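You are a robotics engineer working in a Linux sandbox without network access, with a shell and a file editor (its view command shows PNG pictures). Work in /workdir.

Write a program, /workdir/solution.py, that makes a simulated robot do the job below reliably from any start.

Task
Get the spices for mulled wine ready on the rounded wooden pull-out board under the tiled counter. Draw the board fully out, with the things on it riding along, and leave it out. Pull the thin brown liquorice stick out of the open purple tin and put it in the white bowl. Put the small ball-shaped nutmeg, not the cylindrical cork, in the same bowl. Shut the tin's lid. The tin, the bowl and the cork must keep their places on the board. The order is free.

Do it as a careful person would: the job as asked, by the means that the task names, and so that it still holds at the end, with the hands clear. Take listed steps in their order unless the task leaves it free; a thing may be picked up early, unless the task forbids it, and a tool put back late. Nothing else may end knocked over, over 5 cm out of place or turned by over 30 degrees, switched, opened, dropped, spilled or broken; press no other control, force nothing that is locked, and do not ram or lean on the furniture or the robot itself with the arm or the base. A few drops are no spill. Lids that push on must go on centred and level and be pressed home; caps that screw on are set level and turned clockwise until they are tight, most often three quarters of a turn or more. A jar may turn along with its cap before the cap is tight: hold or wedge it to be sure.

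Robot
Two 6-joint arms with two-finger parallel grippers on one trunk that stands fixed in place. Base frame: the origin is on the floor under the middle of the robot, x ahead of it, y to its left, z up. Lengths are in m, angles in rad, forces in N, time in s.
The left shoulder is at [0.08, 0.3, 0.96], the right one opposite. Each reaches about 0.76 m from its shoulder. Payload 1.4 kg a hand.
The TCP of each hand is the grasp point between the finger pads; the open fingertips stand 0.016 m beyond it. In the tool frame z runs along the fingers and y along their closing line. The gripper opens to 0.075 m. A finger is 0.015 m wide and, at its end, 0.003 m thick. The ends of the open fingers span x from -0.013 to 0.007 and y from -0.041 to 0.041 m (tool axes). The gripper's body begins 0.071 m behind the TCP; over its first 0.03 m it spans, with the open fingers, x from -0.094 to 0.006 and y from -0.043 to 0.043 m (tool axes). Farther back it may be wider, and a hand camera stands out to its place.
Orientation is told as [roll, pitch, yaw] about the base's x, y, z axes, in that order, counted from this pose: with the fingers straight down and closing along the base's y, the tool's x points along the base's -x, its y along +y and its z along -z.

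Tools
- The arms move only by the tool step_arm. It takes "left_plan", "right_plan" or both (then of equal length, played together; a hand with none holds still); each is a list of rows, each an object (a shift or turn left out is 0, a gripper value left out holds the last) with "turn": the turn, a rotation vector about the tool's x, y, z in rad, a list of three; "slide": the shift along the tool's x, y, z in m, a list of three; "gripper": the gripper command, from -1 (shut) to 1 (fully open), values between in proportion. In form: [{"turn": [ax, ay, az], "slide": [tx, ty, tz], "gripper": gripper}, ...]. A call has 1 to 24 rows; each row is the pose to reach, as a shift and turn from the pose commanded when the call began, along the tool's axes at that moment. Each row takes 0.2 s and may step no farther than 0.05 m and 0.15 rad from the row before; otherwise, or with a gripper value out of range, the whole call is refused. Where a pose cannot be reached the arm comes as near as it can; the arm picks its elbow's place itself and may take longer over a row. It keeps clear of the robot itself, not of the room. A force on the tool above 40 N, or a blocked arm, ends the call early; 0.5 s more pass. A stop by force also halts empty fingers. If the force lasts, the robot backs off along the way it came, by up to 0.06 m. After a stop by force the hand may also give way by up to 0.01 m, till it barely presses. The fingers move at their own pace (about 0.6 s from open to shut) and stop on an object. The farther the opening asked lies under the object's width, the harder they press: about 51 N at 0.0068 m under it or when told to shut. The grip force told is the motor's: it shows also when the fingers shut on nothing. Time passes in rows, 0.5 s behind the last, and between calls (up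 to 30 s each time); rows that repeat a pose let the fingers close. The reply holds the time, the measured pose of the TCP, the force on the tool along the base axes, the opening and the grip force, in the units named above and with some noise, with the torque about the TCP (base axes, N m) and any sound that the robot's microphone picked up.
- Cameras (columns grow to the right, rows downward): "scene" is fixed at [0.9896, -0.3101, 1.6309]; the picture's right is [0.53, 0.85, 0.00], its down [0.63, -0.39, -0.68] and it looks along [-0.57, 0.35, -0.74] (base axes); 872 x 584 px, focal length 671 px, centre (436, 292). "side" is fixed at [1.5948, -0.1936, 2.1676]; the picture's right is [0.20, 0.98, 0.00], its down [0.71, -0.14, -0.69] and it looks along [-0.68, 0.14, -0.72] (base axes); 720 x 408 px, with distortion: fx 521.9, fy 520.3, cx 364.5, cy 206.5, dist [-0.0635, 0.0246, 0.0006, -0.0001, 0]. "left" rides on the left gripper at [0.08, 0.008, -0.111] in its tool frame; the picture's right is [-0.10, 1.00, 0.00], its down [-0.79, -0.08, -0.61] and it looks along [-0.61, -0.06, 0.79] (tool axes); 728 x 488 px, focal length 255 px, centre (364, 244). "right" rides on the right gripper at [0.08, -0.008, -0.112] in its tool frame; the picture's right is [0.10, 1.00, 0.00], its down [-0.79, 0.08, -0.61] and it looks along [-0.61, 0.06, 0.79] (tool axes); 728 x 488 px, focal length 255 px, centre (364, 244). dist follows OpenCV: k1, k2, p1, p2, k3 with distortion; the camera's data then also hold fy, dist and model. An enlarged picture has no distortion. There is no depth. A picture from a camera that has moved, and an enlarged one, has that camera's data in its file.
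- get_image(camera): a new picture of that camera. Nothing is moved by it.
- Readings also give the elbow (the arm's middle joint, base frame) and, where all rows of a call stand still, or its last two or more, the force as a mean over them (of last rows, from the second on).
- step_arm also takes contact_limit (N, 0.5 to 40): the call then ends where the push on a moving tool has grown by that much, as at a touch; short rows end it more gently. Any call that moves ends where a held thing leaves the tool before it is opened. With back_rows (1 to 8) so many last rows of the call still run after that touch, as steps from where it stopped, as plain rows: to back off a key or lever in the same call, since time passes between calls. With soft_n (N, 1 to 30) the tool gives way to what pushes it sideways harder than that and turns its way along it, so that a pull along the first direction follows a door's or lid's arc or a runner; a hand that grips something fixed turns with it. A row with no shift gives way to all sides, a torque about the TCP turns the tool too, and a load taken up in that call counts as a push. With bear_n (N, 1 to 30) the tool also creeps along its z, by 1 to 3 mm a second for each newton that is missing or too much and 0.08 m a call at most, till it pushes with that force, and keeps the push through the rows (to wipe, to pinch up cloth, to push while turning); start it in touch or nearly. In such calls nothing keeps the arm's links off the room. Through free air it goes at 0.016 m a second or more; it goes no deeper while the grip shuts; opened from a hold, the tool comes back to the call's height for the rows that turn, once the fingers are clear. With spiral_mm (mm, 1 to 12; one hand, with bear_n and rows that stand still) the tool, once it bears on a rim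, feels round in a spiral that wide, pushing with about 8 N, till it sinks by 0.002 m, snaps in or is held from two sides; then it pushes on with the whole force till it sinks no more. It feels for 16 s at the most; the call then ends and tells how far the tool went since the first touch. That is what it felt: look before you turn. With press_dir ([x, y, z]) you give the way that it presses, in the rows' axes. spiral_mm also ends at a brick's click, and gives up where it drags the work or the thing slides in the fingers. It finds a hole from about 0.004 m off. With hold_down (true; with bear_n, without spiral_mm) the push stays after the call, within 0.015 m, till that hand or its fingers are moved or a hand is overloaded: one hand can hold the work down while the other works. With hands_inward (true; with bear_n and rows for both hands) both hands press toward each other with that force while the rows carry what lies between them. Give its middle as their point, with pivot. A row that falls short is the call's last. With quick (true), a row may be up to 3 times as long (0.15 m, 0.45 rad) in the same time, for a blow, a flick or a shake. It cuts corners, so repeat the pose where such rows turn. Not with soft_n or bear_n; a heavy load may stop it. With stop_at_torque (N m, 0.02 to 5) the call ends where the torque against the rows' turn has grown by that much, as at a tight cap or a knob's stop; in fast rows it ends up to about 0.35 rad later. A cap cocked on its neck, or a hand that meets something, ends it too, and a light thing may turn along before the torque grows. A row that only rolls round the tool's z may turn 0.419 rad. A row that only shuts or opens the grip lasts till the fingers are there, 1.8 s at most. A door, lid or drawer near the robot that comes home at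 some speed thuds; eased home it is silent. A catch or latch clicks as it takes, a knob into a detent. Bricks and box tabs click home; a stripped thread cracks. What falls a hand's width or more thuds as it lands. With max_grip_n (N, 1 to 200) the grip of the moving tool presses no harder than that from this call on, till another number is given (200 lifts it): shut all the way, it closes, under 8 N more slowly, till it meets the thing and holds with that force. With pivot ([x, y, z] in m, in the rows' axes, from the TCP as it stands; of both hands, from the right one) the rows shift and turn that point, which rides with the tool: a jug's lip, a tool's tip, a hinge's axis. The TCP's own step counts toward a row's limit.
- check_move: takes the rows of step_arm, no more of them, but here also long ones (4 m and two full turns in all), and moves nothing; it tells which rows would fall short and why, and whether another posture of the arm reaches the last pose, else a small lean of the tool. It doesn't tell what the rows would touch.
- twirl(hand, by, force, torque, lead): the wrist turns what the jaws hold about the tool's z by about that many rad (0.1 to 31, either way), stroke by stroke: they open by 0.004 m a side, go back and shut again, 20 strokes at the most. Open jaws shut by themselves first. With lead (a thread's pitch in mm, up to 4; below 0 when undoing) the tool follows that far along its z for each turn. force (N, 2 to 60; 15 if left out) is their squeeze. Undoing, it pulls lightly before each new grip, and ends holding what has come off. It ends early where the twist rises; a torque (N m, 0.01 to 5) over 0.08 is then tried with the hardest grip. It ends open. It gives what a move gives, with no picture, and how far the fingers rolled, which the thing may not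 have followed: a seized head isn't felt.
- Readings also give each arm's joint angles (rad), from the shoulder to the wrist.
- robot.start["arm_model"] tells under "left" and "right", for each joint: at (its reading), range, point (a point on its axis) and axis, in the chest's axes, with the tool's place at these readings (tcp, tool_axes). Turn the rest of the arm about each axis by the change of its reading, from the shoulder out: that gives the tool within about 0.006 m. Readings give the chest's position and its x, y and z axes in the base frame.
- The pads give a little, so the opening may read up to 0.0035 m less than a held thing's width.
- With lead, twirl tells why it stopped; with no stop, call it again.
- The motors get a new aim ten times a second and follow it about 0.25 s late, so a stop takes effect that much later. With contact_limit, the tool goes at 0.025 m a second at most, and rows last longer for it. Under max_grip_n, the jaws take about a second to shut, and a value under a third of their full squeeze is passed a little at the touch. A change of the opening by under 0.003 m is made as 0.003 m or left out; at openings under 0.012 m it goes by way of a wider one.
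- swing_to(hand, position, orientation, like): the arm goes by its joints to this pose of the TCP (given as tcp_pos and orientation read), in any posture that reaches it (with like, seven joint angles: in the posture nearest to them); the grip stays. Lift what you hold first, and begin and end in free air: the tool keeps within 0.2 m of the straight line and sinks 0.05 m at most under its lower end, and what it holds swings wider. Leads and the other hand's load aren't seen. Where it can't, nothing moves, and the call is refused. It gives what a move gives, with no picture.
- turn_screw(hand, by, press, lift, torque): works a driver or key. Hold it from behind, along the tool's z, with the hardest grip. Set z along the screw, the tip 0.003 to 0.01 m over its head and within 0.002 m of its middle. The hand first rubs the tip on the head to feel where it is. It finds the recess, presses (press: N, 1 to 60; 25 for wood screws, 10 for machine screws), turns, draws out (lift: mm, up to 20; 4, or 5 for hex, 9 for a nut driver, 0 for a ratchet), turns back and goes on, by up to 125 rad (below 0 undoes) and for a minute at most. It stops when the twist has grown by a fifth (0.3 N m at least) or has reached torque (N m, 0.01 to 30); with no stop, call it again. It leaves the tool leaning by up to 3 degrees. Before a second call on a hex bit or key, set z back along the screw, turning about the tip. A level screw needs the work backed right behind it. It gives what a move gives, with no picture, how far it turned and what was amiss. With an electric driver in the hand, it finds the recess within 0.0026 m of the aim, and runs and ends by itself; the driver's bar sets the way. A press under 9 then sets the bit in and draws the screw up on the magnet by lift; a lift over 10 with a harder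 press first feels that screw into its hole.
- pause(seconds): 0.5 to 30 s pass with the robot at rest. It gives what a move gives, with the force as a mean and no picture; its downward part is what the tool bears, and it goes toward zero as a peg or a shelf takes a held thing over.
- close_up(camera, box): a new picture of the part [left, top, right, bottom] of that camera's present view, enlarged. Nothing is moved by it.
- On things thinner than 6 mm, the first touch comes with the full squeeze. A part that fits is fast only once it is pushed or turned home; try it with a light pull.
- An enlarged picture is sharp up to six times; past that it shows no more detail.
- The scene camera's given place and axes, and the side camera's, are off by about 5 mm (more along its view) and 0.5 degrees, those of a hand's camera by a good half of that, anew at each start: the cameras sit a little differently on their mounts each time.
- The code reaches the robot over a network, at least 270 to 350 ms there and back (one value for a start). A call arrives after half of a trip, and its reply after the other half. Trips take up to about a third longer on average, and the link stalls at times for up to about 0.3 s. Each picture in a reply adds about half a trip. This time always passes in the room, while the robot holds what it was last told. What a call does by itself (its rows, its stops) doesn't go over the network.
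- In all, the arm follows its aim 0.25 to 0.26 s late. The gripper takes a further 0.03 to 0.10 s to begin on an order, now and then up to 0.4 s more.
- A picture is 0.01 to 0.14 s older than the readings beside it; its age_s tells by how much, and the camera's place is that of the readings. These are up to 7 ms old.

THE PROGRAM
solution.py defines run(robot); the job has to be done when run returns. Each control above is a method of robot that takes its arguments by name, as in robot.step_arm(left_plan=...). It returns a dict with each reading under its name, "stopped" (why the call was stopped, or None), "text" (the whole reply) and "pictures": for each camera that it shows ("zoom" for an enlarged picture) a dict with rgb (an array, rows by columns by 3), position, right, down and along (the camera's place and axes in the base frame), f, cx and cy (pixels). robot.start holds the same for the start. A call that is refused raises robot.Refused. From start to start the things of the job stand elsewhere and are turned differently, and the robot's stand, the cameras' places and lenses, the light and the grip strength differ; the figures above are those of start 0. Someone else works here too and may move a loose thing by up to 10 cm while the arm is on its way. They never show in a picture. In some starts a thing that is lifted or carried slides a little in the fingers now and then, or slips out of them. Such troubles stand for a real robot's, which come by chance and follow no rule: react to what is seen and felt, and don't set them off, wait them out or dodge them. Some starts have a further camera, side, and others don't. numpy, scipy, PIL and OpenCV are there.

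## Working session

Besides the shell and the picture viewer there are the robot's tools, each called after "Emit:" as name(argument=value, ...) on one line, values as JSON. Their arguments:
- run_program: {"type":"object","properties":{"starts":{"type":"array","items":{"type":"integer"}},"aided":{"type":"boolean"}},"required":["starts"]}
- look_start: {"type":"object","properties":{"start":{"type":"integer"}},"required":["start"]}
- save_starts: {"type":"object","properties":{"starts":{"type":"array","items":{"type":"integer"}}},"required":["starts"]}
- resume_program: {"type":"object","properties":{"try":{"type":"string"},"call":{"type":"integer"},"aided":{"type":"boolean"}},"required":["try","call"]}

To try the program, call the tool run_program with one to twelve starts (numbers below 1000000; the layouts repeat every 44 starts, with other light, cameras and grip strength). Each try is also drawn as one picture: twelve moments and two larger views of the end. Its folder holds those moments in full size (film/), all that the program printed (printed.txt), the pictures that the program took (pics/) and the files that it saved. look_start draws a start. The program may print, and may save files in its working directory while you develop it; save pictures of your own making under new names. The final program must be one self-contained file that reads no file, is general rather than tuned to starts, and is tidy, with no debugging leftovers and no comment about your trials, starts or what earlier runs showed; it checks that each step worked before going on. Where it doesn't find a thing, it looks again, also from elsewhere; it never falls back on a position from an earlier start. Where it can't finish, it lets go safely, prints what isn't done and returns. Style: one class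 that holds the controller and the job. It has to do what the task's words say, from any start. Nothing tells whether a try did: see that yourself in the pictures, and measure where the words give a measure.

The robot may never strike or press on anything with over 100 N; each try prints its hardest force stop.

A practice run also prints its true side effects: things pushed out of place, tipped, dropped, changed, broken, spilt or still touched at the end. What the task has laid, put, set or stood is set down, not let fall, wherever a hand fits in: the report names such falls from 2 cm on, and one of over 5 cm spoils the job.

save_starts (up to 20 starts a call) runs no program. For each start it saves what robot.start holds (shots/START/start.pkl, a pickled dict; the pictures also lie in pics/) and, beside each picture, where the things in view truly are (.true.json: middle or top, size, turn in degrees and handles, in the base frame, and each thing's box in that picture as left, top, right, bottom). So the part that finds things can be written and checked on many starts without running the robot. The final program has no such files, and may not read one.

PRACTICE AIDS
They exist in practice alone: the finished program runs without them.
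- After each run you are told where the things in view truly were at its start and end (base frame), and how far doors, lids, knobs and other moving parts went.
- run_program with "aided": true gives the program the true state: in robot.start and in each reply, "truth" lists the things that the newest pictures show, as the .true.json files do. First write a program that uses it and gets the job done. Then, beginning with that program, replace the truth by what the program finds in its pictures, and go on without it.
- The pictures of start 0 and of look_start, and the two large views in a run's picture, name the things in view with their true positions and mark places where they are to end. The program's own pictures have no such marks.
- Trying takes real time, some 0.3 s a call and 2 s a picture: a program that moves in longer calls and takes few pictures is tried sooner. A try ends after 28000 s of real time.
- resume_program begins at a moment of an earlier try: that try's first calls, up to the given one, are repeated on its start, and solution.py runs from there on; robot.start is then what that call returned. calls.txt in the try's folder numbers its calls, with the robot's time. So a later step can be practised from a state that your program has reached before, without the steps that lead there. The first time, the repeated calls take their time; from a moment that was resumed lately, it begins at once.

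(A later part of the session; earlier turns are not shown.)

```bash
cd /workdir; ls; ls dev/n; wc -l dev/n/job.py; sed -n 1,420p dev/n/job.py
```

```text
dev
pics
runs
shots
solution.py
start0
__pycache__
core.py
dims.py
e.py
ed.py
fg.py
fg2.py
fg3.py
hq.pkl
hq.py
hq.txt
hq2.py
job.py
job_v0.py
o1.txt
o2.txt
rep.py
sh.py
sh2.py
t1.py
t1b.py
t2.py
t3.py
t4.py
t5.py
t6.py
t7.py
t8.py
t9.py
wrap.py
1010 dev/n/job.py
"""Gets the spices for mulled wine ready on the pull-out board.

The scene camera places models of the counter, the board, the tin and the bowl. Each hand's camera is matched
to the same models, which tells how the arm's joints differ from their readings. All grips and paths are then
chosen by reach and by clearance from these models. Poses are 4 x 4 matrices; lengths are in m, angles in rad.
"""
import cv2
import numpy as np
from numpy.linalg import inv, norm
from scipy.ndimage import map_coordinates
from scipy.spatial import ConvexHull
from scipy.spatial.transform import Rotation

X, Y, Z = np.eye(3)
HANDS = ("right", "left")
JOINTS = [0, 1, 3, 4, 5, 6]
PARKED = np.array([-0.55, -0.1, 1.9, 1.1, 1.57, 0.0])
JOINT_DOUBT = np.r_[np.radians([1.2, 1.5, 1.5, 3, 2, 2]), 0.008, 0.008, 0.004]
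JOINT_PLAY = np.r_[np.radians([0.15, 0.15, 0.15, 0.4, 0.4, 0.5]), 0, 0, 0]

# Sections through the hand, in tool axes: z, least x, greatest x, and the thickness or the half width.
FINGER = [(0.016, -0.003, 0.004, 0.004), (-0.015, -0.025, 0.006, 0.0086), (-0.052, -0.049, 0.006, 0.024),
          (-0.071, -0.092, 0.006, 0.024)]
HAND_BLOCKS = [[(-0.071, -0.094, 0.006, 0.044), (-0.105, -0.094, 0.006, 0.044)],
               [(-0.105, -0.074, -0.014, 0.03), (-0.19, -0.074, -0.014, 0.03)],
               [(-0.106, -0.014, 0.065, 0.01), (-0.126, -0.014, 0.065, 0.01)],
               [(-0.1, 0.065, 0.1, 0.022), (-0.135, 0.065, 0.1, 0.022)]]
LINK_RADIUS, FULLY_OPEN = 0.05, 0.075

# The furniture and the vessels. Their frames lie in the board's top, with x toward the board's front.
BOARD_TOP, BOARD_THICKNESS, BOARD_FRONT = 0.8, 0.028, np.array([0.277, 0.315])
BOARD_OUT = 0.18
COUNTER_HEIGHTS = (0.05, 0.1)
TIN_HALF, TIN_HEIGHT, TIN_FLOOR = np.array([0.055, 0.07]), 0.064, 0.004
HINGE, LID_THICKNESS, LID_OPEN = np.array([0.056, 0, 0.066]), 0.006, np.radians(110)
CLASP = np.array([[-0.066, -0.009, 0.002], [-0.066, 0.009, 0.002]])
BOWL_PROFILE = [(0.035, 0), (0.048, 0.012), (0.064, 0.03), (0.071, 0.046), (0.075, 0.061)]
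BOWL_RADIUS, BOWL_HEIGHT, BOWL_DEPTH = 0.073, 0.061, 0.057

# The loose things as capsules along their frame's x: half length and radius; then the opening that takes them.
CAPSULES = {"stick": (0.0375, 0.005), "nutmeg": (0.001, 0.0105), "cork": (0.011, 0.0115)}
OPENINGS = {"stick": 0.026, "nutmeg": 0.046}
LOOK_ALIKES = {"nutmeg": "cork", "cork": "nutmeg"}
TILTS = np.radians([0, 7, 14, 21, 28, 34, 39, 43, 46, 48, 50, 57])

PURPLE, GREY, WOOD, WHITE = range(4)
HUES = {"tin": PURPLE, "bowl": WHITE, "board": WOOD, "counter": WHITE}
# The ways in which a surface may outshine a brown thing on it, as weights of log red, green and blue.
BACKDROPS = {"tin": [(1.5, -5, 4)], "bowl": [(0, 0, 1.5)], "board": [(3, 0, 0), (1, 4, -5)]}
PLAIN, FAINT = 0.35, 0.2


def pose(place=(0, 0, 0), axes=np.eye(3)):
    place = np.asarray(place, float)
    frame = np.zeros(np.broadcast_shapes(place.shape[:-1], axes.shape[:-2]) + (4, 4))
    frame[..., :3, :3], frame[..., :3, 3], frame[..., 3, 3] = axes, place, 1
    return frame


def turn(axis, angle):
    vector = np.asarray(angle, float)[..., None] * axis
    return pose(axes=Rotation.from_rotvec(vector.reshape(-1, 3)).as_matrix().reshape(vector.shape + (3,)))


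def turn_vector(frame):
    return Rotation.from_matrix(frame[..., :3, :3].reshape(-1, 3, 3)).as_rotvec().reshape(frame.shape[:-2] + (3,))


def pointing(heading, tilt, lean=0.0):
    """Tool axes with the fingers tilted from straight down toward a heading, the camera behind them."""
    return turn(Z, heading) @ turn(Y, np.pi - np.asarray(tilt)) @ turn(X, lean)


def apply(frame, points):
    return points @ frame[..., :3, :3].swapaxes(-1, -2) + frame[..., None, :3, 3]


def unit(vector):
    return vector / (norm(vector, axis=-1, keepdims=True) + 1e-12)


def grid(*values):
    """All combinations of the values, one to a row."""
    return np.stack(np.meshgrid(*values, indexing="ij"), -1).reshape(-1, len(values)).astype(float)


def lathe(profile, count=36):
    """Points on the rings (radius, height) of a round thing."""
    angle = np.linspace(0, 2 * np.pi, count, endpoint=False)
    return np.vstack([np.c_[r * np.cos(angle), r * np.sin(angle), np.full(count, z)] for r, z in profile])


def rounded_box(half, heights, radius=0.0065):
    corners = grid((-1, 1), (-1, 1), heights) * np.append(half - radius, 1)
    return (corners[:, None] + lathe([(radius, 0)], 8)).reshape(-1, 3)


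def box_distance(points, centre, half):
    beyond = np.abs(points - centre) - half
    return norm(np.maximum(beyond, 0), axis=-1) + np.minimum(beyond.max(-1), 0)


def hull_distance(points, corners):
    """At least how far points are from a convex part."""
    planes = np.unique(ConvexHull(corners).equations.round(6), axis=0)
    return np.maximum.reduce([points @ plane[:3] + plane[3] for plane in planes])


def border(half, height):
    """Points round a level rectangle."""
    share = np.linspace(-1, 1, 15)
    return np.vstack([grid(share, (-1, 1), [1]), grid((-1, 1), share, [1])]) * [*half, height]


def skin(corners, spacing):
    """Points all over a block that is given by its eight corners."""
    corners = corners.reshape(2, 2, 2, 3)
    for axis in range(3):
        length = norm(np.diff(corners, axis=axis), axis=-1).max()
        share = np.linspace(0, 1, int(length / spacing) + 2)
        corners = np.moveaxis(np.tensordot(np.c_[1 - share, share], corners, (1, axis)), 0, axis)
    outer = np.ones(corners.shape[:3], bool)
    outer[1:-1, 1:-1, 1:-1] = False
    return corners[outer]


def finger_blocks(opening):
    return [np.array([(x, side * (opening / 2 + y), z) for z, x0, x1, thick in FINGER[k:k + 2]
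                      for x in (x0, x1) for y in (0, thick)]) for k in range(3) for side in (1, -1)]


def hand_blocks():
    return [np.array([(x, y, z) for z, x0, x1, half in block for x in (x0, x1) for y in (-half, half)])
            for block in HAND_BLOCKS]


def make_view(picture):
    """A picture as its camera, its log colours and a map for each hue."""
    logs = np.log(cv2.GaussianBlur(picture["rgb"].astype(np.float32), (0, 0), 0.8) + 12)
    red, green, blue = np.moveaxis(logs, -1, 0)
    purple = np.clip(np.minimum(red + blue - 2 * green, 2 * (red - green) + 0.1), -0.1, 0.6)
    axes = np.stack([picture[key] for key in ("right", "down", "along")], 1)
    return {"frame": pose(picture["position"], axes), "f": picture["f"], "logs": logs,
            "centre": np.array([picture["cx"], picture["cy"]]) - 0.5, "clear": np.ones(red.shape, bool),
            "hues": np.stack([purple, np.minimum(blue - red, 0), np.maximum(green - blue, 0), blue / 2])}


def project(view, points):
    local = (points - view["frame"][:3, 3]) @ view["frame"][:3, :3]
    return local[..., :2] / np.maximum(local[..., 2:], 0.005) * view["f"] + view["centre"]


def sample(image, pixels, layer=None):
    where = [pixels[..., 1], pixels[..., 0]]
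    if layer is not None:
        where.insert(0, np.broadcast_to(layer, pixels.shape[:-1]))
    return map_coordinates(image, where, order=0 if image.dtype == bool else 1)


def cover(view, parts, grow=0):
    """The pixels that these convex parts cover."""
    mask = np.zeros(view["clear"].shape, np.uint8)
    for part in parts:
        part = part[(part - view["frame"][:3, 3]) @ view["frame"][:3, 2] > 0.005]
        if len(part) > 2:
            cv2.fillConvexPoly(mask, cv2.convexHull(np.round(project(view, part)).astype(np.int32)), 1)
    return cv2.dilate(mask, np.ones((2 * grow + 1,) * 2, np.uint8)) > 0


def outline(view, parts, hues, others=()):
    """Points on the outline of convex parts, their outward normals in the picture, and their hues."""
    found = []
    for k, (part, hue) in enumerate(zip(parts, hues)):
        pixels = project(view, part)
        ring = cv2.convexHull(pixels.astype(np.float32), returnPoints=False)[:, 0]
        ring = np.append(ring, ring[0])
        sides = np.diff(pixels[ring], axis=0)
        run = np.append(0, np.cumsum(norm(sides, axis=1)))
        marks = np.arange(0, run[-1], 5)
        points = np.stack([np.interp(marks, run, values) for values in part[ring].T], 1)
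        normals = unit(sides[np.searchsorted(run, marks, "right") - 1, ::-1] * [1, -1])
        at = project(view, points)
        keep = ~sample(cover(view, [*parts[:k], *parts[k + 1:], *others], 2), at)
        keep &= (np.abs(at - view["centre"]) < np.array(view["clear"].shape[::-1]) / 2 + 60).all(1)
        found.append((points[keep], normals[keep], np.full(keep.sum(), hue)))
    return [np.concatenate(column) for column in zip(*found)]


def contrast(view, pixels, normals, hues, reach):
    """By how much the hue drops across these edge points, and which of them are in sight."""
    inner, outer = pixels - reach * normals, pixels + reach * normals
    seen = sample(view["clear"], inner) & sample(view["clear"], outer)
    return (sample(view["hues"], inner, hues) - sample(view["hues"], outer, hues)) * seen, seen


class Job:
    """The controller of both arms, and the job."""

    def __init__(self, robot):
        self.robot, self.state = robot, robot.start
        self.random = np.random.default_rng(0)
        self.chest = pose(self.state["chest position"], np.transpose(self.state["chest axes"]))
        self.fixed_cameras = [name for name in ("scene", "side") if name in robot.start["pictures"]]
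        self.camera_shift = {name: np.zeros(3) for name in robot.start["pictures"]}
        self.error = {hand: np.zeros(9) for hand in HANDS}
        self.doubt = {hand: np.diag(JOINT_DOUBT ** 2) for hand in HANDS}
        self.frames = {}
        self.things = {}
        self.whereabouts = {"stick": "tin", "nutmeg": "board", "cork": "board"}
        self.lid, self.press = LID_OPEN, 0.02
        self.held = None
        self.working = None

    # Kinematics

    def joints(self, hand):
        return np.array(self.state[hand + "_joint angles"])[JOINTS]

    def opening(self, hand):
        return self.state[hand + "_gripper_width"]

    def chain(self, hand, joints, corrected=True):
        """The tool's pose, and a point on each joint's axis with that axis."""
        model, error = self.robot.start["arm_model"][hand], self.error[hand] * corrected
        frame = np.broadcast_to(pose(error[6:]) @ self.chest, joints.shape[:-1] + (4, 4))
        points, axes = [], []
        for k, index in enumerate(JOINTS):
            point, axis = np.array(model["point"][index]), unit(np.array(model["axis"][index]))
            points.append(frame[..., :3, :3] @ point + frame[..., :3, 3])
            axes.append(frame[..., :3, :3] @ axis)
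            frame = frame @ pose(point) @ turn(axis, joints[..., k] + error[k] - model["at"][index]) @ pose(-point)
        return frame @ pose(model["tcp"], np.transpose(model["tool_axes"])), np.stack(points, -2), np.stack(axes, -2)

    def tool(self, hand):
        return self.chain(hand, self.joints(hand))[0]

    def base(self, hand):
        return self.chain(hand, PARKED)[1][0]

    def limits(self, hand):
        low, high = np.array(self.robot.start["arm_model"][hand]["range"])[JOINTS].T
        low[2] = 0.42
        return low, high

    def solve(self, hand, tools, guess):
        """Joint angles for tool poses, and how far these stay from the limits (below 0: out of reach)."""
        low, high = self.limits(hand)
        joints = np.broadcast_to(guess, tools.shape[:-2] + (6,))
        for _ in range(16):
            tool, points, axes = self.chain(hand, joints)
            miss = np.concatenate([(tools - tool)[..., :3, 3], 0.2 * turn_vector(tools @ tool.swapaxes(-1, -2))], -1)
            if np.abs(miss).max() < 1e-4:
                break
            slopes = np.concatenate([np.cross(axes, tool[..., None, :3, 3] - points), 0.2 * axes], -1)
            step = np.linalg.solve(slopes @ slopes.swapaxes(-1, -2) + 1e-4 * np.eye(6), slopes @ miss[..., None])[..., 0]
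            joints = np.clip(joints + step / np.maximum(2 * np.abs(step).max(-1, keepdims=True), 1), low, high)
        slack = np.minimum(joints - low, high - joints).min(-1) - 0.04
        return joints, np.where(norm(miss, axis=-1) < 1e-3, slack, -1)

    # The models of the room and of the arms

    def lid_frame(self):
        return self.frames["tin"] @ pose(HINGE) @ turn(Y, self.lid) @ pose(-TIN_HALF[0] * X)

    def parts(self, *names):
        """The convex parts of those named things that have been found."""
        board = lathe([(1, 0), (1, -BOARD_THICKNESS)], 72) * np.append(BOARD_FRONT, 1)
        shapes = {"tin": rounded_box(TIN_HALF, (0, TIN_HEIGHT)), "bowl": lathe(BOWL_PROFILE),
                  "board": np.vstack([board[board[:, 0] >= 0], board[board[:, 0] >= 0] * [0, 1, 1] - 0.15 * X]),
                  "counter": grid((-0.3, 0), np.linspace(-0.5, 0.5, 11), COUNTER_HEIGHTS)}
        parts = [apply(self.frames[name], shapes[name]) for name in names if name in self.frames]
        if "tin" in names and "tin" in self.frames:
            parts.append(apply(self.lid_frame(), rounded_box(TIN_HALF + [0.001, 0], (0, LID_THICKNESS))))
        return parts

    def arm_parts(self, hand):
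        tool, points, _ = self.chain(hand, self.joints(hand))
        ball = lathe([(0.6, -0.8), (1, 0), (0.6, 0.8)], 8) * LINK_RADIUS
        links = [np.vstack([a + ball, b + ball]) for a, b in zip(points[1:-1], points[2:])]
        return [apply(tool, block) for block in finger_blocks(self.opening(hand)) + hand_blocks()], links

    def inside_edge(self, points):
        """How far points lie within the board's edge, seen from above."""
        local = apply(inv(self.frames["board"]), points)[..., :2]
        return (1 - norm(np.maximum(local, [0, -np.inf]) / BOARD_FRONT, axis=-1)) * BOARD_FRONT.mean()

    def thing_distance(self, name, points):
        half, radius = CAPSULES[name]
        return box_distance(apply(inv(self.things[name]), points), 0, half * X) - radius

    def distance(self, points):
        """How far points are from the nearest obstacle."""
        tin, bowl, counter = (apply(inv(self.frames[name]), points) for name in ("tin", "bowl", "counter"))
        across, above = norm(bowl[..., :2], axis=-1), bowl[..., 2] - BOWL_HEIGHT
        gaps = [np.maximum(box_distance(tin, 0, [*TIN_HALF + 0.002, TIN_HEIGHT]),
                           -box_distance(tin, (TIN_FLOOR + 1) * Z, [*TIN_HALF - 0.002, 1])),
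                box_distance(apply(inv(self.lid_frame()), points), LID_THICKNESS / 2 * Z, [*TIN_HALF, LID_THICKNESS / 2]),
                np.where(above > 0, np.hypot(across - BOWL_RADIUS, above),
                         np.abs(np.hypot(across / BOWL_RADIUS, above / BOWL_DEPTH) - 1) * 0.065) - 0.003,
                np.maximum(-self.inside_edge(points), np.abs(tin[..., 2] + BOARD_THICKNESS / 2) - BOARD_THICKNESS / 2),
                box_distance(counter, [-1, 0, -1], [1, 2, 1 + COUNTER_HEIGHTS[1]]),
                box_distance(points - self.chest[:3, 3], [0, 0, -0.5], [0.14, 0.44, 0.425])]
        return np.min(gaps + [self.thing_distance(name, points) for name in self.things], axis=0)

    def rims(self):
        """Points on the edges that may poke into the hand, and their radii."""
        rims = [(apply(self.frames["tin"], border(TIN_HALF, TIN_HEIGHT - 0.001)), 0.001),
                (apply(self.lid_frame(), np.vstack([border(TIN_HALF, LID_THICKNESS / 2), CLASP])), LID_THICKNESS / 2),
                (apply(self.frames["bowl"], lathe([(BOWL_RADIUS, BOWL_HEIGHT - 0.002)], 40)), 0.003)]
        rims += [(apply(frame, self.spine(name)), CAPSULES[name][1]) for name, frame in self.things.items()]
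        return np.vstack([points for points, _ in rims]), np.hstack([[radius] * len(points) for points, radius in rims])

    def clearance(self, hand, joints, opening, touching=False):
        """How far the arm stays from all obstacles. When touching, the fingertips and their load don't count."""
        blocks = (finger_blocks(opening) + hand_blocks())[2 * touching:]
        tool, pivots, _ = self.chain(hand, joints)
        rims, radii = self.rims()
        rims, share = apply(inv(tool), rims), np.linspace(0.3, 1, 6)[:, None]
        forearm = np.concatenate([pivots[..., 2:3, :] * (1 - share) + pivots[..., 3:4, :] * share, pivots[..., 4:5, :]], -2)
        gaps = [self.distance(apply(tool, np.vstack([skin(block, 0.04) for block in blocks]))),
                self.distance(forearm) - LINK_RADIUS, *(hull_distance(rims, block) - radii for block in blocks)]
        if self.held and not touching:
            name, grasp = self.held
            gaps.append(self.distance(apply(tool @ grasp, self.spine(name))) - CAPSULES[name][1])
        return np.min([gap.min(-1) for gap in gaps], axis=0)

    @staticmethod
    def spine(name):
        return np.outer(np.linspace(-1, 1, 9), CAPSULES[name][0] * X)

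    def rest_height(self, name, where, frames):
        """The height of a thing's middle when it lies there."""
        half, radius = CAPSULES[name]
        if where == "bowl":
            ends = apply(inv(self.frames["bowl"]) @ frames, self.spine(name))
            across = np.minimum(norm(ends[..., :2], axis=-1).max(-1) / (BOWL_RADIUS - 0.003 - radius), 1)
            return BOARD_TOP + BOWL_HEIGHT - (BOWL_DEPTH - 0.003 - radius) * np.sqrt(1 - across ** 2)
        if where == "tin":
            return BOARD_TOP + radius + (TIN_FLOOR if self.lid > 0.5 else HINGE[2] + LID_THICKNESS)
        return BOARD_TOP + radius + half * (name == "cork")

    # Planning

    def choose(self, hand, routes, bonus, opening, enough=0.015, touching=True):
        """The best of these routes (rows of tool poses): its merit, its index and its joint angles."""
        best, order = (-np.inf, None, None), np.argsort(-bonus, kind="stable")
        for start in range(0, len(order), 150):
            some = order[start:start + 150]
            if best[0] > bonus[some[0]] + enough:
                break
            joints, slack = self.solve(hand, routes[some, 0], np.array([0.3, 0.6, 1.6, 0.3, 1.4, 0]))
            some, joints = some[slack > 0], joints[slack > 0]
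            if len(some):
                joints, slack = self.solve(hand, routes[some], joints[:, None])
                reached = slack.min(1) > 0
                some, joints, slack = some[reached], joints[reached], slack.min(1)[reached]
            if len(some):
                gap = self.clearance(hand, joints, opening, touching).min(1)
                merit = bonus[some] + np.minimum(gap, enough) + 3 * np.minimum(gap - 0.006, 0)
                merit = np.where(gap > 0, merit - 0.015 * np.maximum(0.15 - slack, 0), -np.inf)
                k = np.argmax(merit)
                best = max(best, (merit[k], some[k], joints[k]), key=lambda choice: choice[0])
        return best

    @staticmethod
    def from_above(tools, lift):
        """Routes down to these poses, a little aslant along the fingers."""
        upward = Z - 0.25 * tools[:, None, :3, 2] * [1, 1, 0]
        return pose(upward * lift * np.array([[1], [0.6], [0.3], [0]])) @ tools[:, None]

    def plan_grasp(self, hand, name, frame, where):
        """The merit of the best way down to a thing, and that route."""
        if name == "stick":
            headings, leans, along = np.add.outer([0, np.pi], [-0.25, 0, 0.25]).ravel(), range(-3, 4), range(-2, 3)
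        else:
            headings, leans, along = np.arange(24) * np.pi / 12, range(-1, 2), [0]
        heading, tilt, lean, along = (grid(headings, TILTS, leans, along) * [1, 1, 0.14, 0.01]).T
        tools = frame @ pose(np.outer(along, X)) @ pointing(heading, tilt, lean) @ pose([0.002, 0, -0.008])
        tips = apply(tools, np.vstack(finger_blocks(OPENINGS[name])[:2]))[..., 2].min(1)
        floor = frame[2, 3] - CAPSULES[name][1]
        tools[:, 2, 3] += floor - tips if name == "stick" else np.maximum(floor + 0.002 - tips, 0)
        bonus = -0.008 * np.abs(tilt - 0.35) - 0.016 * np.abs(lean) - 0.1 * np.abs(along)
        bonus -= 0.012 * np.abs(np.sin(heading)) * (name == "stick")
        routes = self.from_above(tools, 0.08 if where == "tin" else 0.06)
        merit, k, _ = self.choose(hand, routes, bonus, OPENINGS[name])
        return merit, None if k is None else routes[k]

    def set_downs(self, name, frame, tool, where, spots):
        """Ways to set a thing down at these spots: its frames there, the tool's routes, and how plain each is."""
        pitches = (-0.2, 0, 0.2) if name == "stick" else np.linspace(-0.6, 0.6, 7)
        index, yaw, pitch = grid(range(len(spots)), np.linspace(-np.pi, np.pi, 24, endpoint=False), pitches).T
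        level = pose(spots[index.astype(int)]) @ turn(Z, yaw)
        frames = level @ pose(axes=frame[:3, :3])
        frames[:, 2, 3] = self.rest_height(name, where, frames)
        level[:, 2, 3] = frames[:, 2, 3] + 0.004 + CAPSULES[name][0] * np.abs(pitch)
        tools = level @ turn(tool[:3, 1], pitch) @ pose(-frame[:3, 3]) @ tool
        bonus = -0.001 * np.abs(yaw) - (0.025 if name == "stick" else 0.003) * np.abs(pitch)
        return frames, self.from_above(tools, 0.06), bonus

    def plan_into_bowl(self, hand, name, frame, tool):
        centre = self.frames["bowl"][:3, 3]
        spots = centre + np.vstack([0 * X, lathe([(0.018, 0)], 8)])
        frames, routes, bonus = self.set_downs(name, frame, tool, "bowl", spots)
        bonus -= 0.1 * norm((frames[:, :3, 3] - centre)[:, :2], axis=1)
        for other in set(self.things) - {name}:
            gap = self.thing_distance(other, apply(frames, self.spine(name))).min(1) - CAPSULES[name][1]
            bonus += np.minimum(gap - 0.006, 0)
        merit, k, _ = self.choose(hand, routes, bonus, 2 * CAPSULES[name][1] + 0.012)
        return (merit, None, None) if k is None else (merit, routes[k], frames[k])

    def plan_relay(self, hand, name, frame, tool):
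        """A free spot on the board where this hand can set a thing down for the other one."""
        spots = apply(self.frames["board"], grid(np.arange(-0.12, 0.26, 0.02), np.arange(-0.28, 0.28, 0.02), [0.025]))
        other = HANDS[hand == "right"]
        reach = norm((spots - self.base(hand))[:, :2], axis=1)
        spots = spots[(self.distance(spots) > 0.024) & (self.inside_edge(spots) > 0.035) & (reach < 0.68)]
        spots = spots[box_distance(apply(inv(self.frames["tin"]), spots), 0, [*TIN_HALF, 1]) > 0]
        spots = spots[norm(spots - self.frames["bowl"][:3, 3], axis=1) > BOWL_RADIUS + 0.02]
        frames, routes, bonus = self.set_downs(name, frame, tool, "board", spots)
        spines = apply(frames, self.spine(name))
```

```bash
cd /workdir; sed -n 420,730p dev/n/job.py
```

```text
        spines = apply(frames, self.spine(name))
        bonus += 0.3 * np.minimum(self.inside_edge(spines).min(1) - 0.05, 0)
        bonus += np.minimum(self.distance(spines + 0.015 * Z).min(1) - 0.02, 0)
        bonus -= np.interp(norm((frames[:, :3, 3] - self.base(other))[:, :2], axis=1), (0.5, 0.68), (0, 0.01))
        best = (-np.inf, None, None)
        for _ in range(6):
            merit, k, _ = self.choose(hand, routes, bonus, OPENINGS[name], 0.02)
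            if k is None or merit < best[0]:
                break
            lid, self.lid = self.lid, 0.0
            merit += np.clip(self.plan_grasp(other, name, frames[k], "board")[0] - 0.01, -0.012, 0)
            self.lid = lid
            best = max(best, (merit, routes[k], frames[k]), key=lambda choice: choice[0])
            far = norm(apply(frames, self.spine(name)) - spines[k], axis=-1).max(1) > 0.04
            frames, routes, bonus, spines = frames[far], routes[far], bonus[far], spines[far]
        return best

    # Motion

    def play(self, hand, path, pace):
        """Moves the arm along a path of joint angles, by at most pace in a row."""
        def resample(joints, run, count):
            return np.stack([np.interp(np.linspace(0, run[-1], count + 1), run, angles) for angles in joints.T], 1)

        path = np.vstack([self.joints(hand), path])
        path = resample(path, np.arange(len(path)), 8 * len(path) + 24)
        tools = self.chain(hand, path, False)[0]
        steps = inv(tools[:-1]) @ tools[1:]
        run = np.append(0, np.cumsum(np.maximum(norm(steps[:, :3, 3], axis=1) / pace, norm(turn_vector(steps), axis=1) / 0.12)))
        tools = self.chain(hand, resample(path, run, int(run[-1]) + 1), False)[0]
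        for start in range(0, len(tools) - 1, 24):
            moves = inv(tools[start]) @ tools[start + 1:start + 25]
            self.step(hand, [{"slide": move[:3, 3].tolist(), "turn": turn_vector(move).tolist()} for move in moves])
            if self.state["stopped"]:
                raise RuntimeError(f"the {hand} arm was stopped: {self.state['stopped']}")

    def step(self, hand, rows, **options):
        self.state = self.robot.step_arm(**{hand + "_plan": rows}, **options)

    def grip(self, hand, opening, force=200):
        self.step(hand, [{"gripper": 2 * opening / FULLY_OPEN - 1}], max_grip_n=force)

    def slide(self, hand, *tools, pace=0.012):
        """Moves the tool through these poses in straight lines."""
        path = [self.tool(hand)]
        for tool in tools:
            move = inv(path[-1]) @ tool
            share = np.linspace(0, 1, int(norm(move[:3, 3]) / 0.02) + 2)[1:]
            path.extend(path[-1] @ pose(np.outer(share, move[:3, 3])) @ turn(turn_vector(move), share))
        self.play(hand, self.solve(hand, np.array(path[1:]), self.joints(hand))[0], pace)

    def settle(self, hand, tool, within=0.002):
        """Makes up for the arm's lag till the tool is at this pose."""
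        for _ in range(3):
            miss = inv(self.tool(hand)) @ tool
            if norm(miss[:3, 3]) < within and norm(turn_vector(miss)) < 0.03:
                break
            self.slide(hand, tool)

    def travel(self, hand, goal):
        """Takes the arm to these joint angles on a curve that keeps clear; a load stays low and over the board."""
        start, share = self.joints(hand), np.linspace(0, 1, 22)[1:, None]
        line = start + share * (goal - start)
        bends = np.hstack([3 * share * (1 - share) ** 2, 3 * share ** 2 * (1 - share)])
        margin = 0.035 if self.error[hand].any() else 0.06
        low, high = self.limits(hand)
        ends = self.clearance(hand, np.array([start, goal]), self.opening(hand)).min()
        best = np.zeros((2, 6))
        for spread in (0,) + (0.4, 0.3, 0.2, 0.15, 0.1, 0.07, 0.05) * 4:
            tries = best + spread * self.random.normal(size=(40 if spread else 1, 2, 6)) * [1, 1, 1, 1.5, 1, 0.7]
            tries[0] = best
            paths = np.clip(line + bends @ tries, low, high)
            gaps = self.clearance(hand, paths, self.opening(hand))
            places = self.chain(hand, paths)[0][..., :3, 3]
            cost = 3000 * (np.maximum(margin - gaps, 0) ** 2).sum(1) + 0.05 * norm(tries, axis=2).sum(1)
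            if self.held:
                cost += 3 * places[..., 2].mean(1) + np.maximum(0.04 - self.inside_edge(places), 0).sum(1)
            k = np.argmin(cost)
            best = tries[k]
            if gaps[k].min() > 0.8 * min(margin, ends) and (spread == 0.05 or not self.held):
                break
        if gaps[k].min() < min(0.003, ends):
            raise RuntimeError(f"no clear path for the {hand} arm")
        self.play(hand, paths[k], 0.02 if self.held else 0.035)

    def approach(self, hand, tool):
        """Brings the tool to a pose in free air, after the other arm has made room."""
        if self.working != hand:
            self.park()
        self.working = hand
        goal = self.choose(hand, tool[None, None], np.zeros(1), 0.0)[2]
        if goal is None:
            raise RuntimeError(f"the {hand} hand can't get there")
        self.travel(hand, goal[0])
        self.settle(hand, tool, 0.004)

    def park(self):
        if self.working:
            self.travel(self.working, PARKED)
        self.working = None

    # Seeing

    def align(self, view, edges, twists, spread):
        """Moves an outline along twists till it lies on the picture's edges.

        Gives the shift along each twist, its covariance, and how many points lie on an edge and are in sight.
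        """
        points, normals, hues = edges
        motion = twists[:, :3] + np.cross(twists[:, 3:], points[:, None])
        stiffness, root = inv(spread), np.linalg.cholesky(spread)

        def pixels(shifts):
            return project(view, points + np.tensordot(shifts, motion, (-1, 1)))

        shift = np.zeros(len(twists))
        for scale, reach in ((1, 14), (0.7, 12), (0.4, 9), (0.2, 6), (0.1, 4)):
            tries = np.vstack([shift, shift + scale * self.random.normal(size=(400, len(shift))) @ root.T])
            merit = np.clip(contrast(view, pixels(tries), normals, hues, reach)[0], -0.1, 0.35).sum(1)
            shift = tries[np.argmax(merit - 0.1 * (tries @ stiffness * tries).sum(1))]
        for reach in (10, 6, 4, 3, 2, 2):
            at, offsets = pixels(shift), np.arange(-2 * reach, 2 * reach + 1)
            slopes = ((pixels(shift + 1e-4 * np.eye(len(shift))) - at) * normals).sum(-1) / 1e-4
            drop, seen = contrast(view, at + offsets[:, None, None] * normals, normals, hues, 1.5 + reach / 4)
            weight, seen = np.maximum(drop, 0) ** 3, seen[2 * reach]
            peak = offsets[(weight * np.exp(-0.5 * (offsets / reach) ** 2)[:, None]).argmax(0)]
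            weight *= np.abs(offsets[:, None] - peak) <= 3
            miss = offsets @ weight / (weight.sum(0) + 1e-9)
            trust = np.minimum(weight.max(0) / 0.25 ** 3, 1) * seen
            for _ in range(5):
                pull = slopes * trust / (1 + (2 * miss / reach) ** 2) ** 2 / (3 * reach)
                firmness = pull @ slopes.T + stiffness
                change = np.linalg.solve(firmness, pull @ miss - stiffness @ shift)
                shift, miss = shift + change, miss - change @ slopes
        return shift, inv(firmness), ((np.abs(miss) < 2.5) & (trust > 0.2)).sum(), max(seen.sum(), 60)

    def edges(self, view, *names):
        parts = [(part, HUES[name]) for name in names for part in self.parts(name)]
        others = {"tin", "bowl", "counter" if "board" in names else "tin"} - set(names)
        edges = outline(view, *zip(*parts), self.parts(*others))
        if names[0] in ("board", "counter"):
            front = apply(inv(self.frames[names[0]]), edges[0])[:, 0] > (0.02 if names[0] == "board" else -0.001)
            edges = [column[front] for column in edges]
        return edges

    def fit(self, view, name, guesses, spread, least=0.45):
        """Finds where a modelled thing stands, starting from each guess; spread is in its x, y and yaw."""
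        known, best = self.frames.get(name), (0, None)
        for guess in guesses:
            self.frames[name] = guess
            twists = np.array([[*guess[:3, 0], 0, 0, 0], [*guess[:3, 1], 0, 0, 0], [*np.cross(guess[:3, 3], Z), *Z]])
            (x, y, yaw), _, hits, seen = self.align(view, self.edges(view, name), twists, np.diag(spread) ** 2)
            if hits > least * seen and hits > best[0]:
                best = (hits, guess @ pose([x, y, 0]) @ turn(Z, yaw))
        del self.frames[name]
        if best[0] or known is not None:
            self.frames[name] = best[1] if best[0] else known
        return best[0] > 0

    def picture(self, camera, around=None):
        """A view from a camera where it is believed to be; a fixed one is enlarged round the given points."""
        if camera in HANDS or around is None:
            view = make_view(self.robot.get_image(camera=camera)["pictures"][camera])
        else:
            whole = make_view(self.robot.start["pictures"][camera])
            pixels, size = project(whole, around), whole["clear"].shape[::-1]
            low, high = np.clip([pixels.min(0) - 10, pixels.max(0) + 10], 0, size)
            half = max(*(high - low) / size, 0.2) * np.array(size) / 2
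            middle = np.clip((low + high) / 2, half, size - half)
            box = [int(value) for value in (*(middle - half), *(middle + half))]
            view = make_view(self.robot.close_up(camera=camera, box=box)["pictures"]["zoom"])
        view["frame"] = view["frame"] @ pose(self.camera_shift[camera])
        if camera in HANDS:
            view["frame"] = self.tool(camera) @ inv(self.chain(camera, self.joints(camera), False)[0]) @ view["frame"]
        for hand in HANDS:
            blocks, links = self.arm_parts(hand)
            view["clear"] &= ~cover(view, blocks[:7] if hand == camera else blocks + links, 3 if hand == camera else 8)
        return view

    def look(self, camera, around=None):
        """A view that agrees with the models, or None. The scene camera moves the models, the others follow."""
        view = self.picture(camera, np.vstack(self.parts("tin", "bowl")) if around is None else around)
        if camera == "scene":
            self.fit(view, "tin", [self.frames["tin"]], (0.01, 0.01, 0.05), 0.55)
            self.fit(view, "bowl", [self.frames["bowl"]], (0.015, 0.015, 0.001), 0.55)
            return view
        if camera in HANDS:
            before, points, axes = self.chain(camera, self.joints(camera))
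            twists = -np.vstack([np.c_[np.cross(points, axes), axes], np.eye(6)[:3]])
            spread = self.doubt[camera] + np.diag(JOINT_PLAY ** 2)
        else:
            twists, spread = -np.c_[view["frame"][:3, :3].T, np.zeros((3, 3))], 0.02 ** 2 * np.eye(3)
        shift, doubt, hits, seen = self.align(view, self.edges(view, "tin", "bowl"), twists, spread)
        view["matched"] = hits > 0.55 * seen
        if view["matched"] and camera in HANDS:
            self.error[camera], self.doubt[camera] = self.error[camera] + shift, doubt
            view["frame"] = self.tool(camera) @ inv(before) @ view["frame"]
        elif view["matched"]:
            self.camera_shift[camera] += shift
            view["frame"] = view["frame"] @ pose(shift)
        return view if view["matched"] or camera in HANDS else None

    def peer(self, hand, target, side=0.0):
        """Takes a hand's camera to where it sees a point well, and looks."""
        toward = target - self.base(hand)
        swing, tilt, away = grid(np.linspace(-1.2, 1.2, 13), np.linspace(0.3, 1.1, 9), (0.13, 0.16, 0.19, 0.22, 0.25)).T
        tools = pose(target) @ pointing(np.arctan2(toward[1], toward[0]) + swing, tilt) @ pose(-0.02 * X - np.outer(away, Z))
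        bonus = -0.02 * np.abs(swing - side) - 0.02 * np.abs(tilt - 0.55) - 0.1 * away
        k = self.choose(hand, tools[:, None], bonus, self.opening(hand), 0.055, False)[1]
        if k is None:
            raise RuntimeError(f"the {hand} hand finds no place to look from")
        self.approach(hand, tools[k])
        return self.look(hand)

    def calibrate(self, hand):
        """Before a hand starts to work, it looks at the tin till its views match the models."""
        count = 2 if not self.error[hand].any() else int(self.working != hand)
        for side in (0.0, 0.5, -0.5, 0.25, -0.25, 0.8):
            if count:
                count -= self.peer(hand, self.frames["tin"][:3, 3] + 0.04 * Z, side)["matched"]
        if count:
            raise RuntimeError(f"the {hand} camera doesn't make out the tin")

    def centre_camera(self, hand):
        """Finds from the fingers in its picture how a hand's camera sits on its mount."""
        view = make_view(self.robot.start["pictures"][hand])
        tool = self.chain(hand, self.joints(hand), False)[0]
        edges = outline(view, [apply(tool, block) for block in finger_blocks(self.opening(hand))[:4]], [GREY] * 4)
        twists = -np.c_[view["frame"][:3, :3].T, np.zeros((3, 3))]
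        shift, _, hits, seen = self.align(view, edges, twists, 0.003 ** 2 * np.eye(3))
        self.camera_shift[hand] = shift * (hits > 0.25 * seen)

    def surface(self, view, where):
        """The pixels in which the tin's floor or lid, the bowl's inside or the bare board is in sight."""
        box, lid, bowl, board, counter = *self.parts("tin"), *self.parts("bowl", "board", "counter")
        shown, hiding = {"board": (board, [box, lid, bowl, counter]), "bowl": (bowl, [lid]),
                         "tin": (box, [lid]) if self.lid > 0.5 else (lid, [])}[where]
        top = shown[:, 2].max()
        hidden = ~cover(view, [shown[shown[:, 2] > top - 0.001]]) | cover(view, hiding)
        above = view["frame"][2, 3] > top + 0.015
        return view["clear"] & (cv2.dilate(np.uint8(hidden), np.ones((5, 5))) == 0) & above

    @staticmethod
    def evidence(view, shades, surface, frames, half, radius):
        """How well the outline of a capsule shows at each of these frames: from -0.4 to 0.6, 0 where hidden."""
        ends = (np.arange(12 if radius > 0.008 else 4) + 0.5) * np.pi / (6 if radius > 0.008 else 2)
        sides = grid(np.linspace(-1, 1, int(half / 0.0025) + 2)[1:-1], (-np.pi / 2, np.pi / 2))
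        along, angle = np.vstack([np.c_[np.sign(np.cos(ends)), ends], sides]).T[:, None, :, None]
        centre, axis = frames[:, None, :3, 3], frames[:, None, :3, 0]
        ray = unit(centre - view["frame"][:3, 3])
        across = unit(np.cross(axis, ray))
        outward = np.cos(angle) * np.cross(ray, across) + np.sin(angle) * across
        inner, outer = (project(view, centre + half * along * axis + (radius + r) * outward) for r in (-0.005, 0.005))
        pixels = np.linspace(inner, outer, 6)
        profiles = np.array([sample(shade, pixels) for shade in shades])
        steps = np.clip(profiles[:, 2:] - profiles[:, :-2], 0, 1).max(0) * np.array([0.85, 1, 1, 0.85])[:, None, None]
        return ((steps.max(0) - 0.4) * sample(surface, pixels[[0, -2]]).all(0)).mean(1)

    def search(self, view, name, where, near=None):
        """The best evidence for a thing on one surface, or close to a frame there, and its frame."""
        half, radius = CAPSULES[name]
        if near is not None:
            spots = near[:3, 3] + grid(*[np.arange(-0.015, 0.016, 0.003)] * 2, [0])
        elif where == "board":
            spots = apply(self.frames["board"], grid(np.arange(-0.15, 0.28, 0.004), np.arange(-0.32, 0.32, 0.004), [0]))
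            spots = spots[(self.inside_edge(spots) > 0) & (apply(inv(self.frames["counter"]), spots)[:, 0] > 0.02)]
        else:
            reach = TIN_HALF - radius if where == "tin" else (0.03, 0.03)
            spots = apply(self.frames[where], grid(*(np.arange(-r, r, 0.003) for r in reach), [0]))
        shades, surface = [view["logs"] @ np.float32(cue) for cue in BACKDROPS[where]], self.surface(view, where)

        def rate(tries, half):
            frames = pose(tries[:, :3]) @ turn(Z, tries[:, 3]) @ turn(Y, np.pi / 2 * (name == "cork"))
            frames[:, 2, 3] = self.rest_height(name, where, frames)
            return self.evidence(view, shades, surface, frames, half, radius), frames

        spots = np.c_[spots, np.zeros(len(spots))]
        spots = spots[np.argsort(-rate(spots, 0.0 if name == "stick" else half)[0])[:300]]
        tries = np.vstack([spots + [0, 0, 0, k * np.pi / 20] for k in range(20 if name == "stick" else 1)])
        best = tries[np.argmax(rate(tries, half)[0])]
        for scale in (1, 1, 0.5):
            steps = scale * self.random.normal(size=(400, 4)) * [0.002 + half / 4, 0.002, 0, 0.06 * (name == "stick")]
            tries = best + steps @ turn(Z, best[3]).T
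            best = tries[np.argsort(-rate(tries, half)[0])[:25]].mean(0)
        score, frames = rate(best[None], half)
        return score[0], frames[0]

    def recognise(self, view, name, where):
        """The frame of a thing that shows plainly on a surface, and better than its look-alike does there."""
        score, frame = self.search(view, name, where)
        rival = LOOK_ALIKES.get(name)
        if score > PLAIN and not (rival and where == "board" and self.search(view, rival, where, frame)[0] > score):
            return frame
        return None

    def spot(self, name, cameras):
        """Looks for a thing with these cameras as they stand. Its place is noted, or forgotten if seen empty."""
        for camera in cameras:
            expected = self.whereabouts[name]
            around = np.vstack(self.parts("tin", "bowl", *["board"] * (expected == "board" or name not in self.things)))
            view = self.look(camera, around[apply(inv(self.frames["counter"]), around)[:, 0] > 0])
            if view is None:
                continue
            if name in self.things:
                score, frame = self.search(view, name, expected, self.things[name])
                if score > FAINT:
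                    self.things[name] = frame
                    return True
                pixels = project(view, apply(self.things[name], self.spine(name)))
                if sample(self.surface(view, expected), pixels).mean() > 0.7:
                    del self.things[name]
```

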